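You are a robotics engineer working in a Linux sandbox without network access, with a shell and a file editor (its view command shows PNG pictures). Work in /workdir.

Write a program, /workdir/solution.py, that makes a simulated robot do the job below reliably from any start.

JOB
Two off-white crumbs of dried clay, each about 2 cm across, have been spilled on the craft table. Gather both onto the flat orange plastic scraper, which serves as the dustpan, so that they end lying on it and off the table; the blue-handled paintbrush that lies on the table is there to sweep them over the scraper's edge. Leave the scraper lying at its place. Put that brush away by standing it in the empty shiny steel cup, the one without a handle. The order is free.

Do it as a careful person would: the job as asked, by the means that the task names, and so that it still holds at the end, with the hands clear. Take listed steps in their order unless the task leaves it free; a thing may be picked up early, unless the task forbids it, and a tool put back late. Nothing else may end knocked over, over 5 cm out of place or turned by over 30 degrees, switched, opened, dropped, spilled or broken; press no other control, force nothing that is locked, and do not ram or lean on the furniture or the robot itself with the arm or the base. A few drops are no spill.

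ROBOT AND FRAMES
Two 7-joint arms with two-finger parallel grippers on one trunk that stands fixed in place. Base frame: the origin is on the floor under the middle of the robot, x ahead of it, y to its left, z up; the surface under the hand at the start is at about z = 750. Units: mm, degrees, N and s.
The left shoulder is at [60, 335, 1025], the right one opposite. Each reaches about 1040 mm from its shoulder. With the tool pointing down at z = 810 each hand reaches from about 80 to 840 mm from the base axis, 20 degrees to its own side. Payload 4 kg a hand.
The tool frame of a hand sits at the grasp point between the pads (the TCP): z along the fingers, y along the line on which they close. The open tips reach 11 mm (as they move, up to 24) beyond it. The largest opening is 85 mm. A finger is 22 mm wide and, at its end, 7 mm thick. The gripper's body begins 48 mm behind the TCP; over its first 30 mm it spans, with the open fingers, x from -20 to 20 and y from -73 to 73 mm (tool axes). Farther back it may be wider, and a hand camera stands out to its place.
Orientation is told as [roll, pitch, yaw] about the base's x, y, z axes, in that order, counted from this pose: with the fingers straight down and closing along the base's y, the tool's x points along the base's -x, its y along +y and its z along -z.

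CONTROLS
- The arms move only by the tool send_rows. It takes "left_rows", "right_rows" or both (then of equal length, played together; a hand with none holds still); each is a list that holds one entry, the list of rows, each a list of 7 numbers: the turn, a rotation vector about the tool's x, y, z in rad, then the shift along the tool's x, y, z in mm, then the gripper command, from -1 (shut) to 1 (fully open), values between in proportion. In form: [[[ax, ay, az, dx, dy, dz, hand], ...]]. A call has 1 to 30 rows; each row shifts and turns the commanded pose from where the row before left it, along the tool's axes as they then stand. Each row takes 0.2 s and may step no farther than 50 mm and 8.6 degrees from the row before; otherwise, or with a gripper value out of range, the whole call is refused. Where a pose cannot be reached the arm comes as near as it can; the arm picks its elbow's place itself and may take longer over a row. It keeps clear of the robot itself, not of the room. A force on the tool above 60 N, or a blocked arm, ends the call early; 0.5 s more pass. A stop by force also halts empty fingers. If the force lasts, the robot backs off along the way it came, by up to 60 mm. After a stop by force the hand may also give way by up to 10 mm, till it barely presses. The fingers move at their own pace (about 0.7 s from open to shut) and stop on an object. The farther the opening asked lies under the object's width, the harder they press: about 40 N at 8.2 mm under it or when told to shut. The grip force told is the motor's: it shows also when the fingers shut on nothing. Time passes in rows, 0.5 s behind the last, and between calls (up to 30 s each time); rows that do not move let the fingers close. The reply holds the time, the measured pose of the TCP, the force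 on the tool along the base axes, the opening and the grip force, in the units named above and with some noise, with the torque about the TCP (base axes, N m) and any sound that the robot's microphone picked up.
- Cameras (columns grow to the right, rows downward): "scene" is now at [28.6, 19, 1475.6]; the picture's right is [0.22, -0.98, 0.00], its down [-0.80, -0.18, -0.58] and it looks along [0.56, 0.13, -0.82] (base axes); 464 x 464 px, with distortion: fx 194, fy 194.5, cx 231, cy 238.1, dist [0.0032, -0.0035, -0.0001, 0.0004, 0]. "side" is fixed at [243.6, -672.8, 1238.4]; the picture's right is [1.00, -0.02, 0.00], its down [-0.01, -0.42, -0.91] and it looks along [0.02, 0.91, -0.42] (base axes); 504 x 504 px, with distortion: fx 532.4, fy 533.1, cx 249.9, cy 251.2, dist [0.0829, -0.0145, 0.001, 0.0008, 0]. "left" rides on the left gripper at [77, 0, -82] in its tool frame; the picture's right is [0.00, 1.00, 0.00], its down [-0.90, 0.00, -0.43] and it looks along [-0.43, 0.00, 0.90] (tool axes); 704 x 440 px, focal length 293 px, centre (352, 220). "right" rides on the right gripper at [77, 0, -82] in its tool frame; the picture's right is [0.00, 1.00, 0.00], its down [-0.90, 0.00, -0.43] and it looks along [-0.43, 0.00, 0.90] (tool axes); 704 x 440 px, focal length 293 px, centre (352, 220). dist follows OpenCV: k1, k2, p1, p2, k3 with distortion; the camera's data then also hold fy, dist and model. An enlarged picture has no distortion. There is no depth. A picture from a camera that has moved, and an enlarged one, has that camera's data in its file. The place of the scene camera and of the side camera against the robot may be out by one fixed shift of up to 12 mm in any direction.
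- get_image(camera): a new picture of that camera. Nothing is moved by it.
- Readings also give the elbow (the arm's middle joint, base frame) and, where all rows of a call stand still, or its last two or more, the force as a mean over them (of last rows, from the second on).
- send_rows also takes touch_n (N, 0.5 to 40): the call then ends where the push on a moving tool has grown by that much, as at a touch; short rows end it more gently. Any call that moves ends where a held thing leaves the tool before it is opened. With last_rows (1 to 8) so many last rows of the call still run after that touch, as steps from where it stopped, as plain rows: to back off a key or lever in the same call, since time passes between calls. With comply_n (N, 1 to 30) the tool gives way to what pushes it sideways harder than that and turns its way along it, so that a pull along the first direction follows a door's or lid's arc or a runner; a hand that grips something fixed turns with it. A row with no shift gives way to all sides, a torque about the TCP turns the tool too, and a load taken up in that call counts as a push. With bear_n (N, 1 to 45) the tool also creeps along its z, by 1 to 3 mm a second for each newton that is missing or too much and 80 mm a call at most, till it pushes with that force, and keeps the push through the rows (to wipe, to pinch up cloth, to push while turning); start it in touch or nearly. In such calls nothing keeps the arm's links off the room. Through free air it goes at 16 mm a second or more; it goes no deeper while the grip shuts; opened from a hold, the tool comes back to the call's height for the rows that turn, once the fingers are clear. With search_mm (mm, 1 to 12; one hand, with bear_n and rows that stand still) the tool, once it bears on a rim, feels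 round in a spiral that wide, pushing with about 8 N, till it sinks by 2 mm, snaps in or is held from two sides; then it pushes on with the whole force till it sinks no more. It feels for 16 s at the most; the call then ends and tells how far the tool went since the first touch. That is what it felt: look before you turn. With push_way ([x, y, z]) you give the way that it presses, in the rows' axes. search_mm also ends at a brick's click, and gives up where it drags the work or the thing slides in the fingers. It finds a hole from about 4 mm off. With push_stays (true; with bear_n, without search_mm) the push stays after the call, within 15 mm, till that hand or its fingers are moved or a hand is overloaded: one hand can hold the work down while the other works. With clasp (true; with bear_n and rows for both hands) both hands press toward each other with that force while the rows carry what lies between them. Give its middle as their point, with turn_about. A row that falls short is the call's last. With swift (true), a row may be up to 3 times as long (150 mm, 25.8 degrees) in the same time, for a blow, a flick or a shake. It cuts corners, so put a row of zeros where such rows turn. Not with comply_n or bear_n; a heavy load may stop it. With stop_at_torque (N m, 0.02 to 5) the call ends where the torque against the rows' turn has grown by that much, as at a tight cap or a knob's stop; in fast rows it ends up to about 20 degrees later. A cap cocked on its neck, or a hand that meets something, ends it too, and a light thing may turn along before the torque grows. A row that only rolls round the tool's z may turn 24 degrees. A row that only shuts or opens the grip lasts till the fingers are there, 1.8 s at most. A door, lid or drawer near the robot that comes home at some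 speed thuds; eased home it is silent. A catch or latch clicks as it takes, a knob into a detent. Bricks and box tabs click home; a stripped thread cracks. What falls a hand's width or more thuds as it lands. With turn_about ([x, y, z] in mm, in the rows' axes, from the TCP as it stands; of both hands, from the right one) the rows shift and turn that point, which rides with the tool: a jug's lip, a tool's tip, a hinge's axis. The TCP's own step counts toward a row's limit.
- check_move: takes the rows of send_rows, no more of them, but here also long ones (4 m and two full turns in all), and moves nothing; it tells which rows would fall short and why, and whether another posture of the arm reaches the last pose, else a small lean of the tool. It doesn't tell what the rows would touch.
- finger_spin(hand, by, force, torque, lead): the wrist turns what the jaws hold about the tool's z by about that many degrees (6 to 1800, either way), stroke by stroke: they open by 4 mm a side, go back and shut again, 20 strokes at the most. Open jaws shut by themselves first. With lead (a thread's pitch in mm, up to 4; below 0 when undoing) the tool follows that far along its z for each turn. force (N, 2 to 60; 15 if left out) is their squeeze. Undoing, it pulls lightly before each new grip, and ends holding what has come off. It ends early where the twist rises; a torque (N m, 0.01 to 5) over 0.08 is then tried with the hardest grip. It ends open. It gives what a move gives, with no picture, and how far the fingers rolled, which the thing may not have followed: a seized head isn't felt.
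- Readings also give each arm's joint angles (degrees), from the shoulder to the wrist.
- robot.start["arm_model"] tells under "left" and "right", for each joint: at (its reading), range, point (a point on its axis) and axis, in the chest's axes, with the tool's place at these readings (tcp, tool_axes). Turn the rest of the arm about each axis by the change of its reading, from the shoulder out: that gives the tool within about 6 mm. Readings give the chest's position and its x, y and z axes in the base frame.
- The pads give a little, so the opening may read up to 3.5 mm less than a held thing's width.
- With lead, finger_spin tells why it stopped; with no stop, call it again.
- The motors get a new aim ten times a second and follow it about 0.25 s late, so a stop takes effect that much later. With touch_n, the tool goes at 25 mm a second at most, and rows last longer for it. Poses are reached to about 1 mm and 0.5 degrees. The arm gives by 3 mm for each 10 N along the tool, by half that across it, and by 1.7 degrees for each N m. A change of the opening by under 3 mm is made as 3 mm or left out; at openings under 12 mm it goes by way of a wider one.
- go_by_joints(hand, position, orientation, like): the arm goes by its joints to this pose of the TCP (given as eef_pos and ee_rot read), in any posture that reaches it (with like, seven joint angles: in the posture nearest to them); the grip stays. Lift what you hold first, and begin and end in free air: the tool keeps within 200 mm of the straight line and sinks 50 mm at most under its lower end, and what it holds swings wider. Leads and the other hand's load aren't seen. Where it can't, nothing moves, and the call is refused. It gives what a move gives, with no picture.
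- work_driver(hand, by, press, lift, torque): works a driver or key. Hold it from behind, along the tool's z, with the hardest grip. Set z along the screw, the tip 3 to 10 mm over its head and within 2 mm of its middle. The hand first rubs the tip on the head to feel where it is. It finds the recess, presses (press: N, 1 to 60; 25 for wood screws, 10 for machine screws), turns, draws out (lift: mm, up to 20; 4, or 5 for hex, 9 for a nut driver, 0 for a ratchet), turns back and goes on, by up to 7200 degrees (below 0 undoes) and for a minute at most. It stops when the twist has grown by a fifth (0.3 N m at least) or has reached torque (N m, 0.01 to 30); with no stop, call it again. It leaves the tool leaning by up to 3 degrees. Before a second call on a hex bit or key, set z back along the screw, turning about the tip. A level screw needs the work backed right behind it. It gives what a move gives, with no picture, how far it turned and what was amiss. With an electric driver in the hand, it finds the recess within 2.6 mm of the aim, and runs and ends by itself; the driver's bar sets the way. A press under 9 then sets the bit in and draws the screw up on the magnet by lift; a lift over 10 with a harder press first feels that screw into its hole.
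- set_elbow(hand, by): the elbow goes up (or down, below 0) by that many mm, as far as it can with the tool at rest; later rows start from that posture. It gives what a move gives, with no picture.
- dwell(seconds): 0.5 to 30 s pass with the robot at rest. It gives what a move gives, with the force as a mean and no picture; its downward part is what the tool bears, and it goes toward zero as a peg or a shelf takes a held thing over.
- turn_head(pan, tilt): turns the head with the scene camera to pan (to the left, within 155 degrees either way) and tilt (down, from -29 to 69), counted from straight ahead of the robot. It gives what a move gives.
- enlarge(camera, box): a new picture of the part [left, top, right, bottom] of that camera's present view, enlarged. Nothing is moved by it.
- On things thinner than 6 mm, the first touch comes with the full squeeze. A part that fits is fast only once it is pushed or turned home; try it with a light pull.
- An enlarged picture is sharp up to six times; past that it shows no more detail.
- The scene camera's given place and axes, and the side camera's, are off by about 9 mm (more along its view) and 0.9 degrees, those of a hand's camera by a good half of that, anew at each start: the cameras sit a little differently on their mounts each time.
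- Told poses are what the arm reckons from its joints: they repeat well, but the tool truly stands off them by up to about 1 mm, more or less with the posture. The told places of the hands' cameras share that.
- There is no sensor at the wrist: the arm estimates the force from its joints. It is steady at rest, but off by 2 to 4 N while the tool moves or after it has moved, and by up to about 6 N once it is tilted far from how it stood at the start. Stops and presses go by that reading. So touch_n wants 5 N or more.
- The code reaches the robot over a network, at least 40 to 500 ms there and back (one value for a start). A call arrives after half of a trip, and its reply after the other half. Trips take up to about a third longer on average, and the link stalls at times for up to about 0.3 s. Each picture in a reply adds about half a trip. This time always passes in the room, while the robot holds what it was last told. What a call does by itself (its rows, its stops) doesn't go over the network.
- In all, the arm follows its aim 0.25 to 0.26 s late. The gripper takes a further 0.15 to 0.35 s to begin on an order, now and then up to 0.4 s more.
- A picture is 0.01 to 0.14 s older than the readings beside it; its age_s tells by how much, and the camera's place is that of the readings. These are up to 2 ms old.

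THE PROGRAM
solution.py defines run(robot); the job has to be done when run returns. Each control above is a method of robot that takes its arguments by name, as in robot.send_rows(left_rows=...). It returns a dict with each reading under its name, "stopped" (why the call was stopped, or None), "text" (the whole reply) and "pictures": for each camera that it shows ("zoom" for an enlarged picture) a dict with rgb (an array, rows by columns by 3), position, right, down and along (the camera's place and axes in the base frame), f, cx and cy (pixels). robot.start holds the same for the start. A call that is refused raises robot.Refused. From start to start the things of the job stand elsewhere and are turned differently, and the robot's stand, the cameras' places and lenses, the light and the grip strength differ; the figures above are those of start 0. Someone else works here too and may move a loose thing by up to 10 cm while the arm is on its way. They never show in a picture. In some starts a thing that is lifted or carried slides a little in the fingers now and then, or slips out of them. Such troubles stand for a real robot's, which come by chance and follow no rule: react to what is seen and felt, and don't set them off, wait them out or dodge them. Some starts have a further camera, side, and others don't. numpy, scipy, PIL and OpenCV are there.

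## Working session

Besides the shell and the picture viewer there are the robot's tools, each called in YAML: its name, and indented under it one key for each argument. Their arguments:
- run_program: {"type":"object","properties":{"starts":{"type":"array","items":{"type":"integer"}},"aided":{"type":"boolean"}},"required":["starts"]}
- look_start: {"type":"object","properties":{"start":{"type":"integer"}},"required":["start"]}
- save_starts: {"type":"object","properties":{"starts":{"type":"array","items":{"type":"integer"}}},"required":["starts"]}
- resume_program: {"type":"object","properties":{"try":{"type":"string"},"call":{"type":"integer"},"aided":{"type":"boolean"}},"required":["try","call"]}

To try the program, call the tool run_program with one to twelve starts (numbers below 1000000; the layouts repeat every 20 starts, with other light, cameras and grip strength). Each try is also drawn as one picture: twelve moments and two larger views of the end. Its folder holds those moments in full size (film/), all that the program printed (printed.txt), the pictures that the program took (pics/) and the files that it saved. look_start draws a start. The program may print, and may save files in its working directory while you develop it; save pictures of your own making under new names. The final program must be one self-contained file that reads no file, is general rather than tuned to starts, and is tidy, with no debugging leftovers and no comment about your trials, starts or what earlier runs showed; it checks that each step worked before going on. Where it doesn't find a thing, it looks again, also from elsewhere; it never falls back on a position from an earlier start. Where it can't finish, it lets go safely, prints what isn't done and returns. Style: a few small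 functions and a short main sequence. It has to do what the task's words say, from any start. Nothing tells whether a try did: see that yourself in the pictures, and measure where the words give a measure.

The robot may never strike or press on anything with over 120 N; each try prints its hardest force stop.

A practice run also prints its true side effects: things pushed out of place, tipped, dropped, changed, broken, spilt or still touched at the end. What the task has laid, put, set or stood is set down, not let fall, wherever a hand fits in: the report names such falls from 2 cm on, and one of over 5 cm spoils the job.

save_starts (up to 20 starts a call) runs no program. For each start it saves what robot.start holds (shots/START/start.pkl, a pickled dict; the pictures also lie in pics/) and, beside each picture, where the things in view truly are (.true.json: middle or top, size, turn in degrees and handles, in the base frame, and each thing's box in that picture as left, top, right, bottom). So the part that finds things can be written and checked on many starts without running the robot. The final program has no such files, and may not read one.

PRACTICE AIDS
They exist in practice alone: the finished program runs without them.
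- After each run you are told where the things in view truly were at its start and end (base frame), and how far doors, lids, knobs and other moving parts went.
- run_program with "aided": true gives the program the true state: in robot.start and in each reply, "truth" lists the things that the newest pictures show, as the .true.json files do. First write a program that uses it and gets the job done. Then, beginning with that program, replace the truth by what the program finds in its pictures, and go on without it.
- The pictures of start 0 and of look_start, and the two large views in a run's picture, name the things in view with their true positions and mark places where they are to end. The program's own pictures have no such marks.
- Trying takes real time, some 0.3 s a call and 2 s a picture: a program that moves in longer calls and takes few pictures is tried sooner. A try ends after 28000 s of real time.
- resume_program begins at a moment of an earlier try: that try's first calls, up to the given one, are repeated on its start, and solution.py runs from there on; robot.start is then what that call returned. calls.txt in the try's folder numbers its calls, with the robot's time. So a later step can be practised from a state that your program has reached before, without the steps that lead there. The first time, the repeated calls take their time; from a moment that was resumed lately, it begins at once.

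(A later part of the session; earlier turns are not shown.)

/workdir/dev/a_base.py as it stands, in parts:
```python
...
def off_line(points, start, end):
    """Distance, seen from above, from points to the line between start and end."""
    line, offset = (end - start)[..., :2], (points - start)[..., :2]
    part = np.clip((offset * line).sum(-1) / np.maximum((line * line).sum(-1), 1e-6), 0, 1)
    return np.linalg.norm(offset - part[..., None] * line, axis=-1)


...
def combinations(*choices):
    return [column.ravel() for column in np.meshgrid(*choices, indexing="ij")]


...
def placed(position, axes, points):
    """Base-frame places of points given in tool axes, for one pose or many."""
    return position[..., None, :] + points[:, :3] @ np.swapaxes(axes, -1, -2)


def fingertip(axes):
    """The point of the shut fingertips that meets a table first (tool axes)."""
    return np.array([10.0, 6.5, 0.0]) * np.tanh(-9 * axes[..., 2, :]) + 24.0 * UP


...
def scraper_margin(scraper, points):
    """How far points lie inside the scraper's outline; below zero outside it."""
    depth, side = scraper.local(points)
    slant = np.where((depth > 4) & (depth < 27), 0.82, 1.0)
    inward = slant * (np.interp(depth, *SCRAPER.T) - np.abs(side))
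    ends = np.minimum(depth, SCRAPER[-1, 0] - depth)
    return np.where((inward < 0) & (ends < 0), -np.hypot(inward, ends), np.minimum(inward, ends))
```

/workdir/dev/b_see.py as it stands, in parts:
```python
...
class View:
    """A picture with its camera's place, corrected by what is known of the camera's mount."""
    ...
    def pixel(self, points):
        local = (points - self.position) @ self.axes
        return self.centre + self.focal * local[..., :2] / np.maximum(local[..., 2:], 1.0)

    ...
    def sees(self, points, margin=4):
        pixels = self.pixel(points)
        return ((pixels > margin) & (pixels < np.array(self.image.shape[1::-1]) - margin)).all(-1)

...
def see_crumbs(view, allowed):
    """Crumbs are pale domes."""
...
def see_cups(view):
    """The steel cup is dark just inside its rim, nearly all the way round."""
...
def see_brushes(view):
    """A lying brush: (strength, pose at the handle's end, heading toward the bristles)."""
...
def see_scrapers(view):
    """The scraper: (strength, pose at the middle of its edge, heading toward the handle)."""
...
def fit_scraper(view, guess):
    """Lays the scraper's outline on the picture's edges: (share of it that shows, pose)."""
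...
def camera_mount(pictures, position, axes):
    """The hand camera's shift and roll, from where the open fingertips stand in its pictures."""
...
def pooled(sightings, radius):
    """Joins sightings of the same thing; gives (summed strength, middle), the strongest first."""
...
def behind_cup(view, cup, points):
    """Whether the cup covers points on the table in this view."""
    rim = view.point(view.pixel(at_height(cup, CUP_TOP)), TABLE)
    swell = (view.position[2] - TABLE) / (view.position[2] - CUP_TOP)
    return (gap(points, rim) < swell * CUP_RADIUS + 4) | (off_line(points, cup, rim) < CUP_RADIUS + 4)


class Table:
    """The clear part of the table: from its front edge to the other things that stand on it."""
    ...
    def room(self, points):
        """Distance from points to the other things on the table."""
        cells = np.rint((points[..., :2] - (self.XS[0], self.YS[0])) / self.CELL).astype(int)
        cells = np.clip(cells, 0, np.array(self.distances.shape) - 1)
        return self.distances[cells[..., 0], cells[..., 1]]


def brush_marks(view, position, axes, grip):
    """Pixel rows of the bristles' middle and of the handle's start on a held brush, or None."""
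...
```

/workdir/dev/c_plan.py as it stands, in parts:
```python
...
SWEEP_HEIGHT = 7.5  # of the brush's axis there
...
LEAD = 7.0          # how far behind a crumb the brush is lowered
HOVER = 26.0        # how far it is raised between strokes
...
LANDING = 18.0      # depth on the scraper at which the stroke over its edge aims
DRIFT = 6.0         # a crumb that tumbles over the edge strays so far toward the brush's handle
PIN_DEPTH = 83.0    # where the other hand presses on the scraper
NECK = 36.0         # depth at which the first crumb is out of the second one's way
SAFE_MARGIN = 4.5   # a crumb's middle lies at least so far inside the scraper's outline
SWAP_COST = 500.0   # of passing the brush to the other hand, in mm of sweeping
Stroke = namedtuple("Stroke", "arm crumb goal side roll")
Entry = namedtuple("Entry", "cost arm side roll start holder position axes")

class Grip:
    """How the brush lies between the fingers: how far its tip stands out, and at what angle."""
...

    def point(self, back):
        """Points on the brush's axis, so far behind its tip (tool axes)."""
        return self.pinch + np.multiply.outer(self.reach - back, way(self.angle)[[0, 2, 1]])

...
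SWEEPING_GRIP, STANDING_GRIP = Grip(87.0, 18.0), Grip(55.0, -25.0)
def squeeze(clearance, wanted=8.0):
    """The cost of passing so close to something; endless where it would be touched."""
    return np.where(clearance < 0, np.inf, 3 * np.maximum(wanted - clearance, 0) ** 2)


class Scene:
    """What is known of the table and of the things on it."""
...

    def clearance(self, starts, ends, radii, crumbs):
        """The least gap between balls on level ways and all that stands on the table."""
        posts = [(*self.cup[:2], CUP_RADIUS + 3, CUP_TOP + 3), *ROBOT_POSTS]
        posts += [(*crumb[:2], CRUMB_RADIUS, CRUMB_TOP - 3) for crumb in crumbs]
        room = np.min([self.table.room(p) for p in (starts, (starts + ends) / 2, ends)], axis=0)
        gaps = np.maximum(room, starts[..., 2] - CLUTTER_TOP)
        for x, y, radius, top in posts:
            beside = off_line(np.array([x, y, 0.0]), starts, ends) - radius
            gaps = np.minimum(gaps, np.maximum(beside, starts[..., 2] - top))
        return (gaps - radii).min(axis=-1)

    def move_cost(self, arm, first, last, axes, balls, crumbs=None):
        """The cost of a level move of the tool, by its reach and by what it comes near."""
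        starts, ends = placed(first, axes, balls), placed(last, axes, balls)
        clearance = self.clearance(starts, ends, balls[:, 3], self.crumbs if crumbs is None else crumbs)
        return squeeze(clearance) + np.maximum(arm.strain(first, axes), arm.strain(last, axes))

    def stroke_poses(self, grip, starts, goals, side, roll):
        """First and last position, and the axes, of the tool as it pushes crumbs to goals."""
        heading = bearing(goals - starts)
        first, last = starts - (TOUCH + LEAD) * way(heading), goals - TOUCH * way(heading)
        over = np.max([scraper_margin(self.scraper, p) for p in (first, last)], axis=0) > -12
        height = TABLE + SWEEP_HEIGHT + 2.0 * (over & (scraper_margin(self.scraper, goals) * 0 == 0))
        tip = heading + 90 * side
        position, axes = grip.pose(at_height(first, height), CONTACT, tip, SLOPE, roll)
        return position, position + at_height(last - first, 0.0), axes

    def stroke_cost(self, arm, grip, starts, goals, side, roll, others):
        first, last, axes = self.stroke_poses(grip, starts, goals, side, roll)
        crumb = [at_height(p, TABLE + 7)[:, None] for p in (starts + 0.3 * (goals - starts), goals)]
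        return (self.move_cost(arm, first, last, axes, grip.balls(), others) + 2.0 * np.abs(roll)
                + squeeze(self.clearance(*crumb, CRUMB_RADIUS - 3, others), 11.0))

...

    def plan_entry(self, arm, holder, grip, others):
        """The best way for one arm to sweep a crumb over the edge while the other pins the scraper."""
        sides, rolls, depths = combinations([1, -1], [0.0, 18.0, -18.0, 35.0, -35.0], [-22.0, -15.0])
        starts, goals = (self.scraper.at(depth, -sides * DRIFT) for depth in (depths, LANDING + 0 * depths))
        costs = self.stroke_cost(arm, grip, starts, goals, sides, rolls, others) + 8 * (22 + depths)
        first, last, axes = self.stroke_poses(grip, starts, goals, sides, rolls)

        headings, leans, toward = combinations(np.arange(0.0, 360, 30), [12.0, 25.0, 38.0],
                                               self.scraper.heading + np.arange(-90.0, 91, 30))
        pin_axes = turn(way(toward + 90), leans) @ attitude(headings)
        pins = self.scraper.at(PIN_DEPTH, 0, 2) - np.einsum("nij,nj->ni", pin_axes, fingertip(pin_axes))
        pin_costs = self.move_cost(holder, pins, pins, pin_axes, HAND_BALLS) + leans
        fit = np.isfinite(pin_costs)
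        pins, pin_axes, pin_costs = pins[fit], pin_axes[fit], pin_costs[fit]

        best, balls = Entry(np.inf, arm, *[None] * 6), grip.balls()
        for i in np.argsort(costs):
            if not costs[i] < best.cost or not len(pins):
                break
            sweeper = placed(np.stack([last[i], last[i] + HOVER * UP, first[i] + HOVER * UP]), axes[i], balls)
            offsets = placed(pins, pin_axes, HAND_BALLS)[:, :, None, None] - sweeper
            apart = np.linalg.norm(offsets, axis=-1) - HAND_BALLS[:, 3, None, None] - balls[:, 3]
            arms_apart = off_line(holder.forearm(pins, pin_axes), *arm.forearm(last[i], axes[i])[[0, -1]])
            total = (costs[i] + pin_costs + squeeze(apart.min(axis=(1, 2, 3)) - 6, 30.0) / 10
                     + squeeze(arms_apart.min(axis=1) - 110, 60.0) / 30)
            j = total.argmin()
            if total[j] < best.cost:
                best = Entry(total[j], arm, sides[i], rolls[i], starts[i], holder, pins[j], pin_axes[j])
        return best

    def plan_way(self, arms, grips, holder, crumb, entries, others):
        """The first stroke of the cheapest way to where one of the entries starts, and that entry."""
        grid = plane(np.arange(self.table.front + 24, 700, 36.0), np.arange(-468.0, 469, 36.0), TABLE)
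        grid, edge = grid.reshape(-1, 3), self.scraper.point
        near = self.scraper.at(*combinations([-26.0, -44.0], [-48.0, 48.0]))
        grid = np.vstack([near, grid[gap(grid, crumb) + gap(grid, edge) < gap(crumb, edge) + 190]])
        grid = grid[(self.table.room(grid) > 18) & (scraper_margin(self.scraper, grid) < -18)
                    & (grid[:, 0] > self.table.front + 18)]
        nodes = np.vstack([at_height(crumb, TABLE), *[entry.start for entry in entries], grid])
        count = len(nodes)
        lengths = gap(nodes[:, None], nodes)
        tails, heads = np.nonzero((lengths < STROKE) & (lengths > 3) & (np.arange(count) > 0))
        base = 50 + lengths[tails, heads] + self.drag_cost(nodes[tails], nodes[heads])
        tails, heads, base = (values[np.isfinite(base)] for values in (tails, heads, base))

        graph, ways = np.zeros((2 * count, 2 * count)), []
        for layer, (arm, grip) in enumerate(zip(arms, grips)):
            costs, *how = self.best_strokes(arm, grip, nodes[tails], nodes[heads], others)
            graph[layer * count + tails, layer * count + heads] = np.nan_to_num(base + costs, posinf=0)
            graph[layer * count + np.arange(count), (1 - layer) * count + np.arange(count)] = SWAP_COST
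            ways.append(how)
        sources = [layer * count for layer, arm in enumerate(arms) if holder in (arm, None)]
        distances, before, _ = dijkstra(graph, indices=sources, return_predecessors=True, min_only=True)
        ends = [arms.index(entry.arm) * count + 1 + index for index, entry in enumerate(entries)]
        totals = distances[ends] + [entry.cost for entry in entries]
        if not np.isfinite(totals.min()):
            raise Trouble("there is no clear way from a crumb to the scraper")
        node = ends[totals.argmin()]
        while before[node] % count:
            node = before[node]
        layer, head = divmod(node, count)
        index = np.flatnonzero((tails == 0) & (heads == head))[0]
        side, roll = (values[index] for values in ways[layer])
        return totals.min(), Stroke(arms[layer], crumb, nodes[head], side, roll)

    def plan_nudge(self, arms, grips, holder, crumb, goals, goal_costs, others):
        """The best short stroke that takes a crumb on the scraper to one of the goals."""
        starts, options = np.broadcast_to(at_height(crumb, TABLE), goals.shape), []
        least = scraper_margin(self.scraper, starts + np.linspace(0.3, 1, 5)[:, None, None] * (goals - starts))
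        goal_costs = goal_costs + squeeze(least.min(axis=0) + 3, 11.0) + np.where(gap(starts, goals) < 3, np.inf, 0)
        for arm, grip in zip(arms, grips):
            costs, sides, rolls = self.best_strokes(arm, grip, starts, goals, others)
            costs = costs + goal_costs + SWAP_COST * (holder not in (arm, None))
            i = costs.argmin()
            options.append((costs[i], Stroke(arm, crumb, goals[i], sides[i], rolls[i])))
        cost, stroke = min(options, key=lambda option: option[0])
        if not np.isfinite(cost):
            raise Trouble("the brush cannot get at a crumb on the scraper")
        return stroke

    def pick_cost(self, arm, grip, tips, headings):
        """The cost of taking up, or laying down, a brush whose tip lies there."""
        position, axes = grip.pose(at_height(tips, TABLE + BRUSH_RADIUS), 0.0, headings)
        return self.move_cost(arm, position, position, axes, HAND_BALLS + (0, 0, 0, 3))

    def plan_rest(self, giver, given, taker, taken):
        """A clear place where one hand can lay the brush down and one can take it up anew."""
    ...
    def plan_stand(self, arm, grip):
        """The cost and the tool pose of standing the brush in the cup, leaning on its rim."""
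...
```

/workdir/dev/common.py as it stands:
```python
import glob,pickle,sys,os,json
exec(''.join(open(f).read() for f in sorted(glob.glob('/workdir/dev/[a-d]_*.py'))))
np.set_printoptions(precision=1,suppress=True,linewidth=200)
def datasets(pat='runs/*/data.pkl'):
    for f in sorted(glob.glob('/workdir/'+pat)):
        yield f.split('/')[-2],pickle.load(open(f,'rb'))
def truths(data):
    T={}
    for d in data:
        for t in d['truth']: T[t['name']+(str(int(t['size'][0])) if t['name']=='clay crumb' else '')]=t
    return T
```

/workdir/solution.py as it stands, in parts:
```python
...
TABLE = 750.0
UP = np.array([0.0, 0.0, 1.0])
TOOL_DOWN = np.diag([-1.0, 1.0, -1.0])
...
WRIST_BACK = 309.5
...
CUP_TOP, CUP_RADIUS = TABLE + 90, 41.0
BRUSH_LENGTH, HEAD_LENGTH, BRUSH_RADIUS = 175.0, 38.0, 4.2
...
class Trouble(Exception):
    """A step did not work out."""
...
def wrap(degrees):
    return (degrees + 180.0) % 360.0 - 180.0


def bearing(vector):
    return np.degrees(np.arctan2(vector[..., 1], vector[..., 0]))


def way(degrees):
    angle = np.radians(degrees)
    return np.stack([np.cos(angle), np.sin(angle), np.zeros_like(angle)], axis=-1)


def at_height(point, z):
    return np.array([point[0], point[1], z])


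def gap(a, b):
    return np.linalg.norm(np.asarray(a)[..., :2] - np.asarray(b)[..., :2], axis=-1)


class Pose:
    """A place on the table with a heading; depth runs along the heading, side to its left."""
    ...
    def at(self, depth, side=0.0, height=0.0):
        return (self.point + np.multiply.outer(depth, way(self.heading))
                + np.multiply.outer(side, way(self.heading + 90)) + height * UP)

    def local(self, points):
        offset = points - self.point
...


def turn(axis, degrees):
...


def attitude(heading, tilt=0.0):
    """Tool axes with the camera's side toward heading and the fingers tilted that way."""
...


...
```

```bash
cd /workdir && python - <<'E'
s=open('dev/c_plan.py').read()
s=s.replace('''        height = TABLE + SWEEP_HEIGHT + 2.0 * (over & (scraper_margin(self.scraper, goals) * 0 == 0))
''','''        enters = (scraper_margin(self.scraper, starts) < -4) & (scraper_margin(self.scraper, goals) > 0)
        height = TABLE + SWEEP_HEIGHT + 2.0 * (over & ~enters)
''')
i=s.index("    def plan_entry"); j=s.index("    def plan_way")
s=s[:i]+'''    def entry_goals(self, starts, sides):
        """Where strokes over the edge aim from these places, and whether they are in line with it."""
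        depth, side = self.scraper.local(starts)
        slant = np.clip((sides * DRIFT - side) / np.maximum(3 - depth, 1), -0.25, 0.25)
        miss = np.abs(side + slant * (3 - depth) - sides * DRIFT)
        goals = self.scraper.at(LANDING + 0 * depth, side + slant * (LANDING - depth))
        return goals, (miss < 3.5) & (depth > -55) & (depth < -4)

    def pin_poses(self, pinner):
        """Costs, positions and axes of the ways for a hand to press on the scraper's handle."""
        headings, leans, toward = combinations(np.arange(0.0, 360, 30), [12.0, 25.0, 38.0],
                                               self.scraper.heading + np.arange(-90.0, 91, 30))
        axes = turn(way(toward + 90), leans) @ attitude(headings)
        positions = self.scraper.at(PIN_DEPTH, 0, 2) - np.einsum("nij,nj->ni", axes, fingertip(axes))
        costs = self.move_cost(pinner, positions, positions, axes, HAND_BALLS) + leans
        return [values[np.isfinite(costs)] for values in (costs, positions, axes)]

    def plan_entry(self, arm, pinner, grip, others, crumb=None):
        """The best way over the edge for a crumb where it lies, or else from the best place."""
        sides, rolls, depths = combinations([1, -1], [0.0, 18.0, -18.0, 35.0, -35.0], [-22.0, -15.0])
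        starts = self.scraper.at(depths, sides * DRIFT) if crumb is None else crumb + 0 * way(depths)
        goals, in_line = self.entry_goals(starts, sides)
        costs = self.stroke_cost(arm, grip, starts, goals, sides, rolls, others) + 8 * (22 + depths)
        costs[~in_line] = np.inf
        first, last, axes = self.stroke_poses(grip, starts, goals, sides, rolls)
        pin_costs, pins, pin_axes = self.pin_poses(pinner)
        best, balls = Entry(np.inf, Stroke(arm, self.scraper.at(-22), *[None] * 3), *[None] * 3), grip.balls()
        for i in np.argsort(costs):
            if not costs[i] < best.cost or not len(pins):
                break
            passed = np.stack([last[i], last[i] - HOVER * axes[i, :, 2], first[i] - HOVER * axes[i, :, 2]])
            offsets = placed(pins, pin_axes, HAND_BALLS)[:, :, None, None] - placed(passed, axes[i], balls)
            hands_apart = np.linalg.norm(offsets, axis=-1) - HAND_BALLS[:, 3, None, None] - balls[:, 3]
            arms_apart = off_line(pinner.outline(pins, pin_axes), *arm.outline(last[i], axes[i])[[0, -1]])
            totals = (costs[i] + pin_costs + squeeze(hands_apart.min(axis=(1, 2, 3)) - 6, 30.0) / 10
                      + squeeze(arms_apart.min(axis=1) - 110, 60.0) / 30)
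            j = totals.argmin()
            if totals[j] < best.cost:
                stroke = Stroke(arm, starts[i], goals[i], sides[i], rolls[i])
                best = Entry(totals[j], stroke, pinner, pins[j], pin_axes[j])
        return best

'''+s[j:]
s=s.replace('Entry = namedtuple("Entry", "cost arm side roll start holder position axes")','Entry = namedtuple("Entry", "cost stroke pinner position axes")')
s=s.replace("*[entry.start for entry in entries]","*[entry.stroke.crumb for entry in entries]").replace("arms.index(entry.arm)","arms.index(entry.stroke.arm)")
s=s.replace('''where one of the entries starts, and that entry."""''','''where one of the entries starts."""''').replace("return totals.min(), Stroke(arms[layer]","return Stroke(arms[layer]")
open('dev/c_plan.py','w').write(s)
E
cat > dev/d_steps.py <<'E'


# ---------------------------------------------------------------- moving

class Arm:
    """One arm: keeps its commanded pose and turns paths of poses into rows."""

    def __init__(self, robot, name):
        self.robot, self.name = robot, name
        self.side = 1 if name == "left" else -1
        self.shoulder = np.array([60.0, 335.0 * self.side, 1025.0])
        self.reply = robot.start
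        self.position, self.axes = self.measured()
        self.command = 1.0
        self.mount = None
        self.out_of_reach = []

    def reading(self, key):
        return np.array(self.reply[f"{self.name}_{key}"], float)

    def measured(self):
        rotation = Rotation.from_euler("xyz", self.reading("ee_rot"), degrees=True)
        return self.reading("eef_pos"), rotation.as_matrix() @ TOOL_DOWN

    def outline(self, position, axes):
        """Points from the shoulder to the wrist."""
        to_wrist = position - WRIST_BACK * axes[..., 2] - self.shoulder
        return self.shoulder + np.linspace(0, 1, 9)[:, None] * to_wrist[..., None, :]

    def twist(self, position, axes):
        """How far the camera's side is turned from pointing away from the shoulder."""
        return wrap(bearing(axes[..., 0]) - bearing(position - WRIST_BACK * axes[..., 2] - self.shoulder))

    def strain(self, position, axes):
        """The cost of a pose near the end of the arm's reach or of its wrist's turn."""
        span = np.linalg.norm(position - WRIST_BACK * axes[..., 2] - self.shoulder, axis=-1)
        slack = np.min([715 - span, span - 262, 2 * (168 - np.abs(self.twist(position, axes)))], axis=0)
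        for failed, failed_axes in self.out_of_reach:
            alike = (gap(position, failed) < 35) & ((axes * failed_axes).sum(axis=(-1, -2)) > 2.9)
            slack = np.where(alike, -1.0, slack)
        return squeeze(slack, 40.0) / 25

    def glide(self, start, end, axes):
        """Poses on a straight line, with the hand turning the way that avoids its wrist's stop."""
        joint = -self.side * self.reading("joint angles")[6]
        wanted = self.twist(end, axes) - joint - wrap(self.twist(self.position, self.axes) - joint)
        swing = wanted + wrap(bearing(axes[:, 0]) - bearing(self.axes[:, 0]) - wanted)
        tilt = Rotation.from_matrix(self.axes.T @ turn(UP, -swing) @ axes).as_rotvec()
        degrees = abs(swing) + np.degrees(np.linalg.norm(tilt))
        parts = np.linspace(0, 1, 2 + int(max(np.linalg.norm(end - start) / 44, degrees / 8)))
        return (start + parts[:, None] * (end - start),
                turn(UP, parts * swing) @ self.axes @ Rotation.from_rotvec(parts[:, None] * tilt).as_matrix())

    def rows(self, path, step, degrees=8.2):
        rows, position, axes = [], self.position, self.axes
        for goal, goal_axes in path:
            spin = Rotation.from_matrix(axes.T @ goal_axes).as_rotvec()
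            count = int(np.ceil(max(np.linalg.norm(goal - position) / step,
                                    np.degrees(np.linalg.norm(spin)) / degrees, 1e-3)))
            for _ in range(count):
                shift = axes.T @ (goal - position) / count
                rows.append([float(v) for v in (*spin / count, *shift, self.command)])
                axes = axes @ Rotation.from_rotvec(spin / count).as_matrix()
            position = goal
        return rows

    def send(self, rows, **options):
        self.reply = self.robot.send_rows(**{f"{self.name}_rows": [rows]}, **options)
        return self.reply["stopped"]

    def can_follow(self, path):
        rows = self.rows(path[len(path) % 3::3] + path[-1:] if len(path) > 12 else path, 1000.0, 90.0)
        return "fall short" not in self.robot.check_move(**{f"{self.name}_rows": [rows[:30]]})["text"]

    def attempt(self, path, step=45.0, **options):
        """Runs along a path of poses; tells why it was stopped, if it was."""
        rows, stopped = self.rows(path, step), None
        while rows and not stopped:
            stopped, rows = self.send(rows[:30], **options), rows[30:]
        goal, goal_axes = path[-1]
        position, axes = self.measured()
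        miss = Rotation.from_matrix(axes.T @ goal_axes)
        if stopped or np.linalg.norm(goal - position) > 5 or miss.magnitude() > 0.05:
            self.position, self.axes = position, axes
            return stopped or "it fell short"
        self.position = 0.7 * goal + 0.3 * position
        self.axes = axes @ Rotation.from_rotvec(0.7 * miss.as_rotvec()).as_matrix()
        return None

    def follow(self, path, step=45.0):
        stopped = self.attempt(path, step)
        if stopped:
            raise Trouble(f"the {self.name} arm was stopped: {stopped}")

    def touch_down(self, position, axes):
        """Lowers the hand to a pose at which it should meet a surface; tells how high it met one."""
        self.follow([(position + 7 * UP, axes)], 12.0)
        self.attempt([(position - 4 * UP, axes)], 1.2, touch_n=6)
        return self.measured()[0][2] - position[2]

    def jaws(self, width):
        self.command = float(np.clip(width / 42.5 - 1, -1, 1))
        self.send([[0.0] * 6 + [self.command]])

    def picture(self):
        self.reply = {**self.reply, **self.robot.get_image(camera=self.name)}
        return self.reply["pictures"][self.name]

    def look(self):
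        return View(self.picture(), self.mount)


# ---------------------------------------------------------------- the job

class Job:
    """The robot at its work, with what it knows of the scene and of the brush in its hand."""

    def __init__(self, robot):
        self.arms = [Arm(robot, "left"), Arm(robot, "right")]
        self.scene = None
        self.holder, self.grip, self.marks = None, None, None

    def other(self, arm):
        return self.arms[arm is self.arms[0]]

    def grips(self):
        return [self.grip if arm is self.holder and self.grip.sweeps() else SWEEPING_GRIP for arm in self.arms]

    def travel(self, arm, position, axes):
        """Takes a hand to a pose over the lowest way that is clear."""
        balls = self.grip.balls() if arm is self.holder else HAND_BALLS
        for height in TABLE + np.array([0.0, 110, 160, 215, 290]):
            start, end = (at_height(p, max(p[2], height)) for p in (arm.position, position))
            positions, attitudes = arm.glide(start, end, axes)
            points = placed(positions, attitudes, balls)
            clear = self.scene is None or height > TABLE + 200 or (
                self.scene.clearance(points[:-1], points[1:], balls[:, 3], self.scene.crumbs).min() > 10
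                and (points[..., 2] - balls[:, 3]).min() > TABLE + 12)
            path = [*zip(positions, attitudes), (position, axes)]
            if clear and arm.can_follow(path):
                return arm.follow(path)
        arm.out_of_reach.append((position, axes))
        raise Trouble(f"the {arm.name} arm cannot get to a pose")

    def park(self, arm):
        position = np.array([330.0, 520.0 * arm.side, 1030.0])
        if np.linalg.norm(arm.position - position) > 20:
            self.travel(arm, position, attitude(0.0, 15.0))

    # ------------------------------------------------------------ looking

    def overview(self, x, spread):
        """Pictures of the table from above, three with each hand."""
        views = []
        for arm in self.arms:
            self.park(self.other(arm))
            pictures = []
            for y in np.array([400.0, 240.0, 80.0]) + spread:
                self.travel(arm, np.array([x, y * arm.side, 1025.0]), attitude(0.0, 25.0))
                pictures.append(arm.picture())
            if arm.mount is None:
                arm.mount = camera_mount(pictures, *arm.measured())
            views += [View(picture, arm.mount) for picture in pictures]
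        self.park(self.arms[1])
        return views

    def survey(self):
        """Finds all the things afresh, looking again from other places while one is missing."""
        views = []
        for x, spread in ((395.0, 0.0), (345.0, 70.0), (445.0, -60.0)):
            views = self.overview(x, spread)
            try:
                self.scene = read_scene(views, self.scene and self.scene.table, self.holder is None)
                return
            except Trouble as trouble:
                missing = trouble
        raise missing

    def notice(self, view, crumb=None):
        """Brings the scene up to date with a close view; gives the place of the crumb asked for."""
        scene = self.scene
        if gap(view.point(view.centre, TABLE), scene.scraper.at(20)) < 120 and view.sees(scene.scraper.at(20), 30):
            shown, scraper = fit_scraper(view, scene.scraper)
            if shown < 0.55:
                raise Trouble("the scraper is not where it was")
            scene.scraper = scraper
        found = [point for _, point in see_crumbs(view, lambda grid: scene.open_table(view, grid))]
        wanted = None
        for index in np.argsort([gap(c, view.position if crumb is None else crumb) for c in scene.crumbs]):
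            known, rest = scene.crumbs[index], scene.crumbs[1 - index]
            is_wanted = crumb is not None and gap(known, crumb) < 1e-6
            fits = [p for p in found if gap(p, known) < (60 if is_wanted else 12) and gap(p, rest) > 11]
            if fits:
                scene.crumbs[index] = min(fits, key=lambda p: gap(p, known))
                wanted = scene.crumbs[index] if is_wanted else wanted
        if crumb is not None and wanted is None:
            raise Trouble("a crumb is not where it was")
        return wanted

    def find_cup(self, arm):
        """Looks at the cup from close above."""
        headings = np.arange(0.0, 360, 30)
        axes = attitude(headings, 10.0)
        positions = at_height(self.scene.cup, CUP_TOP + 100) - 60 * way(headings) + 45 * way(headings + 90)
        best = np.argmin(arm.strain(positions, axes) + np.abs(wrap(headings - bearing(arm.axes[:, 0]))))
        self.travel(arm, positions[best], axes[best])
        cups = [cup for strength, cup in see_cups(arm.look()) if strength > 0.15 and gap(cup, self.scene.cup) < 20]
        if not cups:
            raise Trouble("the cup is not where it was")
        self.scene.cup = cups[0]

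    # ------------------------------------------------------------ the brush

    def check_grip(self, view):
        """Measures how the brush has slid or turned between the fingers."""
        pose = self.holder.measured()
        rows = brush_marks(view, *pose, self.grip)
        if not 4 < self.holder.reading("width") < 13 or rows is None:
            raise Trouble("the brush is not in the hand as it was")

        def misfit(guess):
            marks = Grip(*guess, self.grip.pinch).point(self.marks)
            return view.pixel(placed(*pose, marks))[:, 1] - rows

        self.grip = Grip(*least_squares(misfit, [self.grip.reach, self.grip.angle]).x, self.grip.pinch)

    def find_brush(self, arm, grip):
        """Hovers over the lying brush until it is seen right under the hand; gives the pose to take it."""
        for height in (110.0, 55.0, 55.0, 55.0):
            brush = self.scene.brush
            position, axes = grip.pose(brush.at(BRUSH_LENGTH, 0, BRUSH_RADIUS), 0.0, brush.heading)
            if not np.isfinite(self.scene.pick_cost(arm, grip, brush.at(BRUSH_LENGTH), brush.heading)):
                raise Trouble("the hand cannot take the brush where it lies now")
            self.travel(arm, position + height * UP, axes)
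            seen = see_brushes(arm.look())
            if not seen:
                raise Trouble("the brush is not where it was")
            found = self.scene.brush = max(seen, key=lambda entry: entry[0])[1]
            if height < 100 and gap(found.point, brush.point) < 8 and abs(wrap(found.heading - brush.heading)) < 5:
                return grip.pose(found.at(BRUSH_LENGTH, 0, BRUSH_RADIUS), 0.0, found.heading)
        raise Trouble("the brush does not lie still")

    def pick_up(self, arm, grip):
        self.park(self.other(arm))
        arm.jaws(85)
        position, axes = self.find_brush(arm, grip)
        arm.jaws(26)
        if arm.touch_down(position - UP, axes) > 3.5:
            raise Trouble("a finger came down on something beside the brush")
        arm.follow([(at_height(position, arm.measured()[0][2] + 1.0), axes)])
        arm.jaws(0)
        view, pose = arm.look(), arm.measured()
        rows = brush_marks(view, *pose, grip)
        if not 4 < arm.reading("width") < 13 or rows is None:
            arm.jaws(26)
            raise Trouble("the fingers missed the brush")
        back = np.arange(-30.0, 70)
        marks = np.interp(rows, view.pixel(placed(*pose, grip.point(back)))[:, 1], back)
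        self.holder, self.grip = arm, Grip(grip.reach - marks[1] + HEAD_LENGTH, grip.angle)
        self.marks = marks - marks[1] + HEAD_LENGTH
        arm.follow([(arm.position + HOVER * UP, axes)], 12.0)
        self.check_grip(arm.look())

    def lay_down(self, taker, taken):
        """Lays the brush on a clear place from which the taker can have it."""
        arm, grip = self.holder, Grip(self.grip.reach, self.grip.laid_angle())
        rest = self.scene.plan_rest(arm, grip, taker, taken)
        position, axes = grip.pose(rest.at(BRUSH_LENGTH, 0, BRUSH_RADIUS), 0.0, rest.heading)
        self.travel(arm, position + 45 * UP, axes)
        arm.touch_down(position - UP, axes)
        arm.follow([(arm.position + UP, axes)])
        arm.jaws(26)
        self.holder, self.scene.brush = None, rest
        arm.follow([(arm.position + 40 * UP, axes)], 15.0)

    def take_brush(self, arm, grip):
        """Gets the brush into that hand in that grip, by way of another place if need be."""
        if self.holder is None:
            tip, heading = self.scene.brush.at(BRUSH_LENGTH), self.scene.brush.heading
            if not self.scene.pick_cost(arm, grip, tip, heading) < 400:
                options = [(hand, Grip(reach, angle)) for hand in self.arms
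                           for reach in (87.0, 60.0, 115.0) for angle in (18.0, 32.0, 0.0, -25.0)]
                costs = [self.scene.pick_cost(*option, tip, heading) + abs(option[1].reach - 87) for option in options]
                if not np.isfinite(min(costs)):
                    raise Trouble("no hand can take the brush where it lies")
                self.pick_up(*options[int(np.argmin(costs))])
        if self.holder is not None:
            self.lay_down(arm, grip)
        self.pick_up(arm, grip)

    # ------------------------------------------------------------ sweeping

    def line_up(self, stroke):
        """Hovers behind the crumb and looks; tells whether the stroke still fits what is seen."""
        scene, arm, scraper = self.scene, stroke.arm, self.scene.scraper
        first, _, axes = scene.stroke_poses(self.grip, *stroke[1:])
        self.travel(arm, first - HOVER * axes[:, 2], axes)
        view = arm.look()
        self.check_grip(view)
        crumb = self.notice(view, stroke.crumb)
        return crumb if gap(crumb, stroke.crumb) < 6 and gap(scene.scraper.point, scraper.point) < 6 else None

    def push(self, stroke, speed):
        """Lowers the brush behind the crumb, pushes it, lifts off and looks where the crumb is."""
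        scene, arm = self.scene, stroke.arm
        first, last, axes = scene.stroke_poses(self.grip, *stroke[1:])
        lift, back = -HOVER * axes[:, 2], LEAD * way(bearing(first - last))
        path = [(point, axes) for point in (first + lift, first, last, last + back, last + back + lift)]
        if not arm.can_follow(path):
            arm.out_of_reach.append((last, axes))
            raise Trouble(f"the {arm.name} arm cannot make a stroke")
        arm.follow(path[:2], 12.0)
        arm.follow(path[2:3], speed / 5)
        arm.follow(path[3:], 10.0)
        index = int(np.argmin([gap(crumb, stroke.crumb) for crumb in scene.crumbs]))
        scene.crumbs[index] = stroke.goal
        view = arm.look()
        self.check_grip(view)
        self.notice(view, stroke.goal)

    def sweep(self, stroke):
        self.park(self.other(stroke.arm))
        side = self.scene.scraper.local(stroke.goal)
        crumb = self.line_up(stroke)
        if crumb is not None:
            goal = self.scene.scraper.at(*side) if np.hypot(*side) < 70 else stroke.goal
            self.push(stroke._replace(crumb=crumb, goal=goal), 50.0)

    def sweep_over_edge(self, entry):
        """Pins the scraper with the free hand while the brush takes a crumb over its edge."""
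        scene, pinner, stroke = self.scene, entry.pinner, entry.stroke
        pin = Pose(entry.position, 0.0)
        offset = scene.scraper.local(entry.position)
        crumb = self.line_up(stroke)
        if crumb is None:
            return
        pinner.jaws(0)
        away = 70 * way(bearing(entry.position - 300 * entry.axes[:, 2] - stroke.arm.outline(*stroke.arm.measured())[-1]))
        self.travel(pinner, entry.position + away + 130 * UP, entry.axes)
        pinner.follow([(entry.position + 25 * UP, entry.axes)], 25.0)
        try:
            crumb = self.notice(stroke.arm.look(), crumb)
            position = at_height(scene.scraper.at(*offset), entry.position[2])
            goal, in_line = scene.entry_goals(crumb, stroke.side)
            if in_line and gap(position, entry.position) < 8:
                if abs(pinner.touch_down(position, entry.axes)) > 4:
                    raise Trouble("the finger did not come down on the scraper")
                pinner.send([[0.0] * 6 + [pinner.command]] * 3, bear_n=14, push_stays=True,
                            push_way=[float(v) for v in -entry.axes[2]])
                self.push(stroke._replace(crumb=crumb, goal=goal), 25.0)
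        finally:
            pinner.position, pinner.axes = pinner.measured()
            pinner.attempt([(pinner.position + 25 * UP, pinner.axes)], 8.0)
            pinner.attempt([(entry.position + away + 130 * UP, entry.axes)], 35.0)

    def plan(self):
        """The next stroke or entry; None once both crumbs lie well on the scraper."""
        scene, grips = self.scene, self.grips()
        margins = scraper_margin(scene.scraper, np.array(scene.crumbs))
        order = np.argsort(np.where(margins > -1, margins - 100, gap(np.array(scene.crumbs), scene.scraper.at(-22))))
        for index in order:
            crumb, others = scene.crumbs[index], [scene.crumbs[1 - index]]
            if margins[index] > -1:
                goals, costs = scene.berths(crumb, make_room=margins[1 - index] <= -1)
                if goals is not None:
                    return scene.plan_nudge(self.arms, grips, self.holder, crumb, goals, costs, others)
                continue
            pairs = [(arm, self.other(arm), grip) for arm, grip in zip(self.arms, grips)]
            entries = [scene.plan_entry(*pair, others) for pair in pairs]
            for pair in sorted(pairs, key=lambda pair: pair[0] is not self.holder):
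                entry = scene.plan_entry(*pair, others, crumb)
                if entry.cost < min(e.cost for e in entries) + SWAP_COST:
                    return entry
            return scene.plan_way(self.arms, grips, self.holder, crumb, entries, others)
        return None

    def gather(self):
        """Does the next thing toward having both crumbs on the scraper; tells whether they are."""
        action = self.plan()
        if action is None:
            return True
        arm = action.stroke.arm if isinstance(action, Entry) else action.arm
        if arm is not self.holder or not self.grip.sweeps():
            self.take_brush(arm, SWEEPING_GRIP)
        elif isinstance(action, Entry):
            self.sweep_over_edge(action)
        else:
            self.sweep(action)
        return False

    # ------------------------------------------------------------ putting away

    def stand_brush(self):
        """Stands the brush in the cup on its handle's end and lets go of it."""
        scene = self.scene
        arm = min(self.arms, key=lambda arm: scene.plan_stand(arm, STANDING_GRIP)[0])
        if arm is not self.holder or not self.grip.stands():
            self.take_brush(arm, STANDING_GRIP)
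        self.find_cup(arm)
        self.check_grip(arm.look())
        cost, position, axes = scene.plan_stand(arm, self.grip)
        if not np.isfinite(cost) or not self.grip.stands():
            raise Trouble("the brush cannot be stood in the cup like this")
        above = position + 112 * UP + 14 * way(bearing(scene.cup - position))
        self.travel(arm, above, axes)
        self.check_grip(arm.look())
        arm.follow([(at_height(above, position[2] + 60), axes), (position + 20 * UP, axes)], 12.0)
        if arm.touch_down(position, axes) > 6:
            raise Trouble("the brush did not go down to the cup's floor")
        arm.jaws(40)
        self.holder = None
        arm.follow([(arm.position - 60 * axes[:, 2], axes)], 12.0)
        arm.follow([(arm.position + 90 * UP, axes)])

    def recover(self):
        """Lifts the hands clear, and finds out whether one still has the brush."""
        for arm in self.arms:
            arm.position, arm.axes = arm.measured()
            if arm.position[2] < TABLE + 250:
                arm.attempt([(at_height(arm.position, min(arm.position[2] + 130, TABLE + 270)), arm.axes)], 20.0)
        if self.holder and self.holder.reading("width") < 4:
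            self.holder = None


def read_scene(views, table, brush_lies):
    """The scene that a set of views from above shows."""
    cups = pooled([cup for view in views for cup in see_cups(view)], 14)
    scrapers = [found for view in views for found in see_scrapers(view) if found[0] > 0.72]
    brushes = [found for view in views for found in see_brushes(view)]
    if not cups or cups[0][0] < 0.7 or not scrapers or (brush_lies and not brushes):
        raise Trouble("the cup, the scraper or the brush is not to be seen")
    cup = cups[0][1]
    scraper, brush = (max(found, key=lambda entry: entry[0])[1] if found else None for found in (scrapers, brushes))
    scene = Scene(table or Table(views, cup, brush, scraper), cup, scraper, brush, [])
    crumbs = pooled([crumb for view in views
                     for crumb in see_crumbs(view, lambda grid: scene.open_table(view, grid))], 9)
    if len(crumbs) < 2:
        raise Trouble("a crumb is not to be seen")
    scene.crumbs = [point for _, point in crumbs[:2]]
    return scene


def run(robot):
    job = Job(robot)
    job.survey()
    troubles = 0
    for _ in range(70):
        try:
            if job.gather():
                job.stand_brush()
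                break
        except Trouble as trouble:
            print("trouble:", trouble)
            troubles += 1
            if troubles > 3:
                break
            job.recover()
            job.survey()
    for arm in job.arms:
        job.park(arm)
E
python - <<'E'
s=open('/workdir/dev/c_plan.py').read()
s=s.replace('''    def point(self, back):''','''    def sweeps(self):
        return 68 < self.reach < 100 and 0 < self.angle < 28

    def stands(self):
        return 40 < self.reach < 66 and -38 < self.angle < -12

    def laid_angle(self):
        """The nearest angle at which this corner of the fingertips still is the lowest."""
        return max(self.angle, 18.0) if self.pinch[0] < 0 else min(self.angle, -18.0)

    def point(self, back):''')
s=s.replace('''    def clearance(self''','''    def open_table(self, view, points):
        """Whether points lie on the clear part of the table, and in sight."""
        return ((points[..., 0] > self.table.front + 2) & (self.table.room(points) > 6)
                & (np.abs(points[..., 1]) < 465) & ~behind_cup(view, self.cup, points))

    def clearance(self''')
s=s.replace('''    def plan_nudge(''','''    def berths(self, crumb, make_room):
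        """Places, with costs, to which a crumb on the scraper should go; none if it lies well."""
        def lies_well(points):
            return (scraper_margin(self.scraper, points) > SAFE_MARGIN - make_room) & (
                self.scraper.local(points)[0] > (NECK - 5 if make_room else 0))

        if lies_well(crumb):
            return None, None
        depths, sides = combinations(np.arange(10.0, 60, 2), [-8.0, -4.0, 0.0, 4.0, 8.0])
        goals = self.scraper.at(depths, sides)
        short = np.abs(depths - NECK) * 4 + 150 * (depths < NECK) if make_room else 2 * gap(goals, crumb)
        return goals, short + squeeze(scraper_margin(self.scraper, goals) - 6.5, 4.0) * 3

    def plan_nudge(''')
open('/workdir/dev/c_plan.py','w').write(s)
E
cat > dev/z_debug.py <<'E'


# ======== development logging only
import time as _time
np.set_printoptions(precision=1, suppress=True, linewidth=200)
_LOG = open('log.txt', 'w'); _S = {'t': 0, 'truth': {}, 'n': 0}
def _log(*a):
    print('%5.1f #%d' % (_S['t'], _S['n']), *a, file=_LOG, flush=True)
class _Spy:
    def __init__(s, r): s.r = r; s.start = r.start; s.Refused = r.Refused
    def __getattr__(s, k):
        def f(**kw):
            o = getattr(s.r, k)(**kw); _S['n'] += 1
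            _S['t'] = o.get('time_s', _S['t'])
            if o.get('truth'):
                for t in o['truth']:
                    nm = t['name']
                    if nm == 'clay crumb': nm += '%d' % t['size'][0]
                    if nm in ('clay crumb20', 'clay crumb17', 'blue paintbrush', 'orange plastic scraper', 'steel tool cup'): _S['truth'][nm] = t
            if k == 'check_move' and 'fall short' in o['text']: _log('   CHK', o['text'][:230].replace('\n', ' '))
            if o.get('stopped') and 'touch_n' not in kw: _log('   STOP', o['stopped'])
            if 'sound' in o.get('text', '') or 'thud' in o.get('text', ''): _log('   SOUND', [l for l in o['text'].split('\n') if 'sound' in l or 'thud' in l])
            return o
        return f
def _state(job):
    sc = job.scene; T = _S['truth']; out = ''
    if sc is None: return ''
    out = ' '.join('(%.1f,%.1f)' % sc.scraper.local(c) for c in sc.crumbs)
    if job.holder: out += ' grip %.1f/%.1f w%.1f' % (job.grip.reach, job.grip.angle, job.holder.reading('width'))
    if 'orange plastic scraper' in T:
        s = T['orange plastic scraper']; P = Pose(np.array(s['centre']) - 48.5 * way(s['yaw']), s['yaw'])
        out += ' | T ' + ' '.join('(%.0f,%.0f z%.0f t%d)' % (*P.local(np.array(T[k]['centre'])), T[k]['centre'][2] - 750, T[k]['tilt']) for k in ('clay crumb20', 'clay crumb17') if k in T)
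        out += ' S%.0f,%.0f,%.0f' % (*s['centre'][:2], s['yaw'])
        if job.holder and 'blue paintbrush' in T:
            b = T['blue paintbrush']; p, R = job.holder.measured(); m = p + R @ job.grip.point(87.5)
            d = R @ (job.grip.point(0) - job.grip.point(1))
            out += ' B err%s slope %.0f/%d' % (R.T @ (m - b['centre']), -np.degrees(np.arcsin(d[2])), b['tilt'])
    return out
def _fmt(a):
    if isinstance(a, Arm): return a.name
    if isinstance(a, Grip): return 'G%.0f/%.0f' % (a.reach, a.angle)
    if isinstance(a, Stroke): return '%s %s->%s s%d r%d' % (a.arm.name, a.crumb[:2].round(), a.goal[:2].round(), a.side, a.roll)
    if isinstance(a, Entry): return 'cost %d %s pin z%s x%d' % (a.cost, _fmt(a.stroke), a.axes[:, 2] * 10, bearing(a.axes[:, 0]))
    return str(a)
def _wrap(name):
    f = getattr(Job, name)
    def g(self, *a):
        try: r = f(self, *a)
        except Trouble as e:
            _log(name, *map(_fmt, a), '!!', e); raise
        _log(name, *map(_fmt, a), '=>', _state(self)); return r
    setattr(Job, name, g)
for _n in ('survey', 'pick_up', 'lay_down', 'push', 'find_cup', 'stand_brush', 'sweep_over_edge'): _wrap(_n)
_td = Arm.touch_down
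def _td2(self, p, a):
    r = _td(self, p, a); _log('   touch', self.name, '%.1f' % r, self.reading('force'), str(self.reply['stopped'])[:20]); return r
Arm.touch_down = _td2
_run = run
def run(robot):
    try: _run(_Spy(robot))
    except Exception:
        import traceback; _log(traceback.format_exc()); raise
    _log('end')
E
cat > dev/build.sh <<'E'
cd /workdir; cat dev/[a-d]_*.py > solution.py; [ "$1" = final ] || cat dev/z_debug.py >> solution.py; python -m py_compile solution.py && wc -l solution.py
E
sh dev/build.sh
cat > dev/t15.py <<'E'
exec(open('dev/common.py').read())
import time
class FakeRobot: pass
for n,data in datasets():
    r=FakeRobot(); r.start=pickle.load(open('shots/0/start.pkl','rb')); job=Job(r); V=[]
    for h in('left','right'):
        Sv=[d for d in data if d['hand']==h and d['tag']=='survey']
        m=camera_mount([d['pic'] for d in Sv],*Sv[-1]['pose']); V+=[View(d['pic'],m) for d in Sv]
    job.scene=sc=read_scene(V,None,True); out=[]; t0=time.time()
    try:
      for k in range(20):
        a=job.plan()
        if a is None: break
        s=a.stroke if isinstance(a,Entry) else a
        if job.holder is not s.arm: out.append('['+s.arm.name+(' pick %.0f'%sc.pick_cost(s.arm,SWEEPING_GRIP,sc.brush.at(175),sc.brush.heading) if job.holder is None else '')+']'); job.holder=s.arm; job.grip=SWEEPING_GRIP
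        out.append(('E%d:'%a.cost if isinstance(a,Entry) else '')+'%d,%d/%d'%(*s.goal[:2],s.roll))
        i=int(np.argmin([gap(c,s.crumb) for c in sc.crumbs])); sc.crumbs[i]=sc.scraper.at(15,1) if isinstance(a,Entry) else s.goal
    except Trouble as e: out.append(str(e))
    print(n,'%.1fs'%((time.time()-t0)/(k+1)),*out,[int(min(9999,sc.plan_stand(a,STANDING_GRIP)[0])) for a in job.arms])
E
python dev/t15.py
```

```text
1160 solution.py
012_start46 0.1s [left pick 94] 246,-72/0 205,-183/0 E38:243,-196/0 262,-196/0 282,36/0 246,-72/0 205,-183/0 E282:243,-196/0 [35, 3]
012_start48 0.1s [left pick 0] E38:298,5/0 304,23/0 277,-28/0 E282:299,4/0 [24, 2]
012_start49 0.1s [left pick 11] 446,0/0 396,64/0 E38:367,91/0 358,108/0 482,36/0 396,64/0 E282:367,91/0 [21, 4]
012_start50 0.1s [left pick 75] 354,36/0 294,-65/0 E38:284,-103/0 274,-120/0 318,-288/0 318,-180/0 336,-71/0 294,-65/0 E282:284,-103/0 [34, 4]
012_start52 0.1s [left pick inf] 350,-144/0 350,-180/0 368,-298/0 E34:346,-332/0 332,-344/0 494,72/0 458,-36/0 422,-144/0 386,-252/0 368,-298/0 E278:346,-332/0 [1, 0]
012_start53 0.1s [left pick 0] 379,-187/0 E66:363,-151/0 361,-132/0 386,36/0 422,-72/0 422,-180/0 379,-187/0 E310:363,-151/0 [17, 3]
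012_start55 0.1s [left pick 147] 410,-324/0 489,-334/30 E82:503,-371/-35 503,-390/-30 410,-144/0 446,-252/0 489,-334/-30 E327:503,-371/-35 [1, 0]
012_start56 0.1s there is no clear way from a crumb to the scraper [8, 1]
012_start58 0.2s [right pick 0] 489,-180/0 456,-214/0 E38:417,-201/0 399,-202/0 530,-180/0 456,-214/0 E282:417,-201/0 [3, 3]
012_start59 0.2s [left pick 0] 336,0/0 372,-108/0 391,-222/0 343,-248/0 E110:321,-215/0 317,-196/0 480,108/0 444,0/0 444,-108/0 444,-216/0 343,-248/0 E355:321,-215/0 [1, 3]
```

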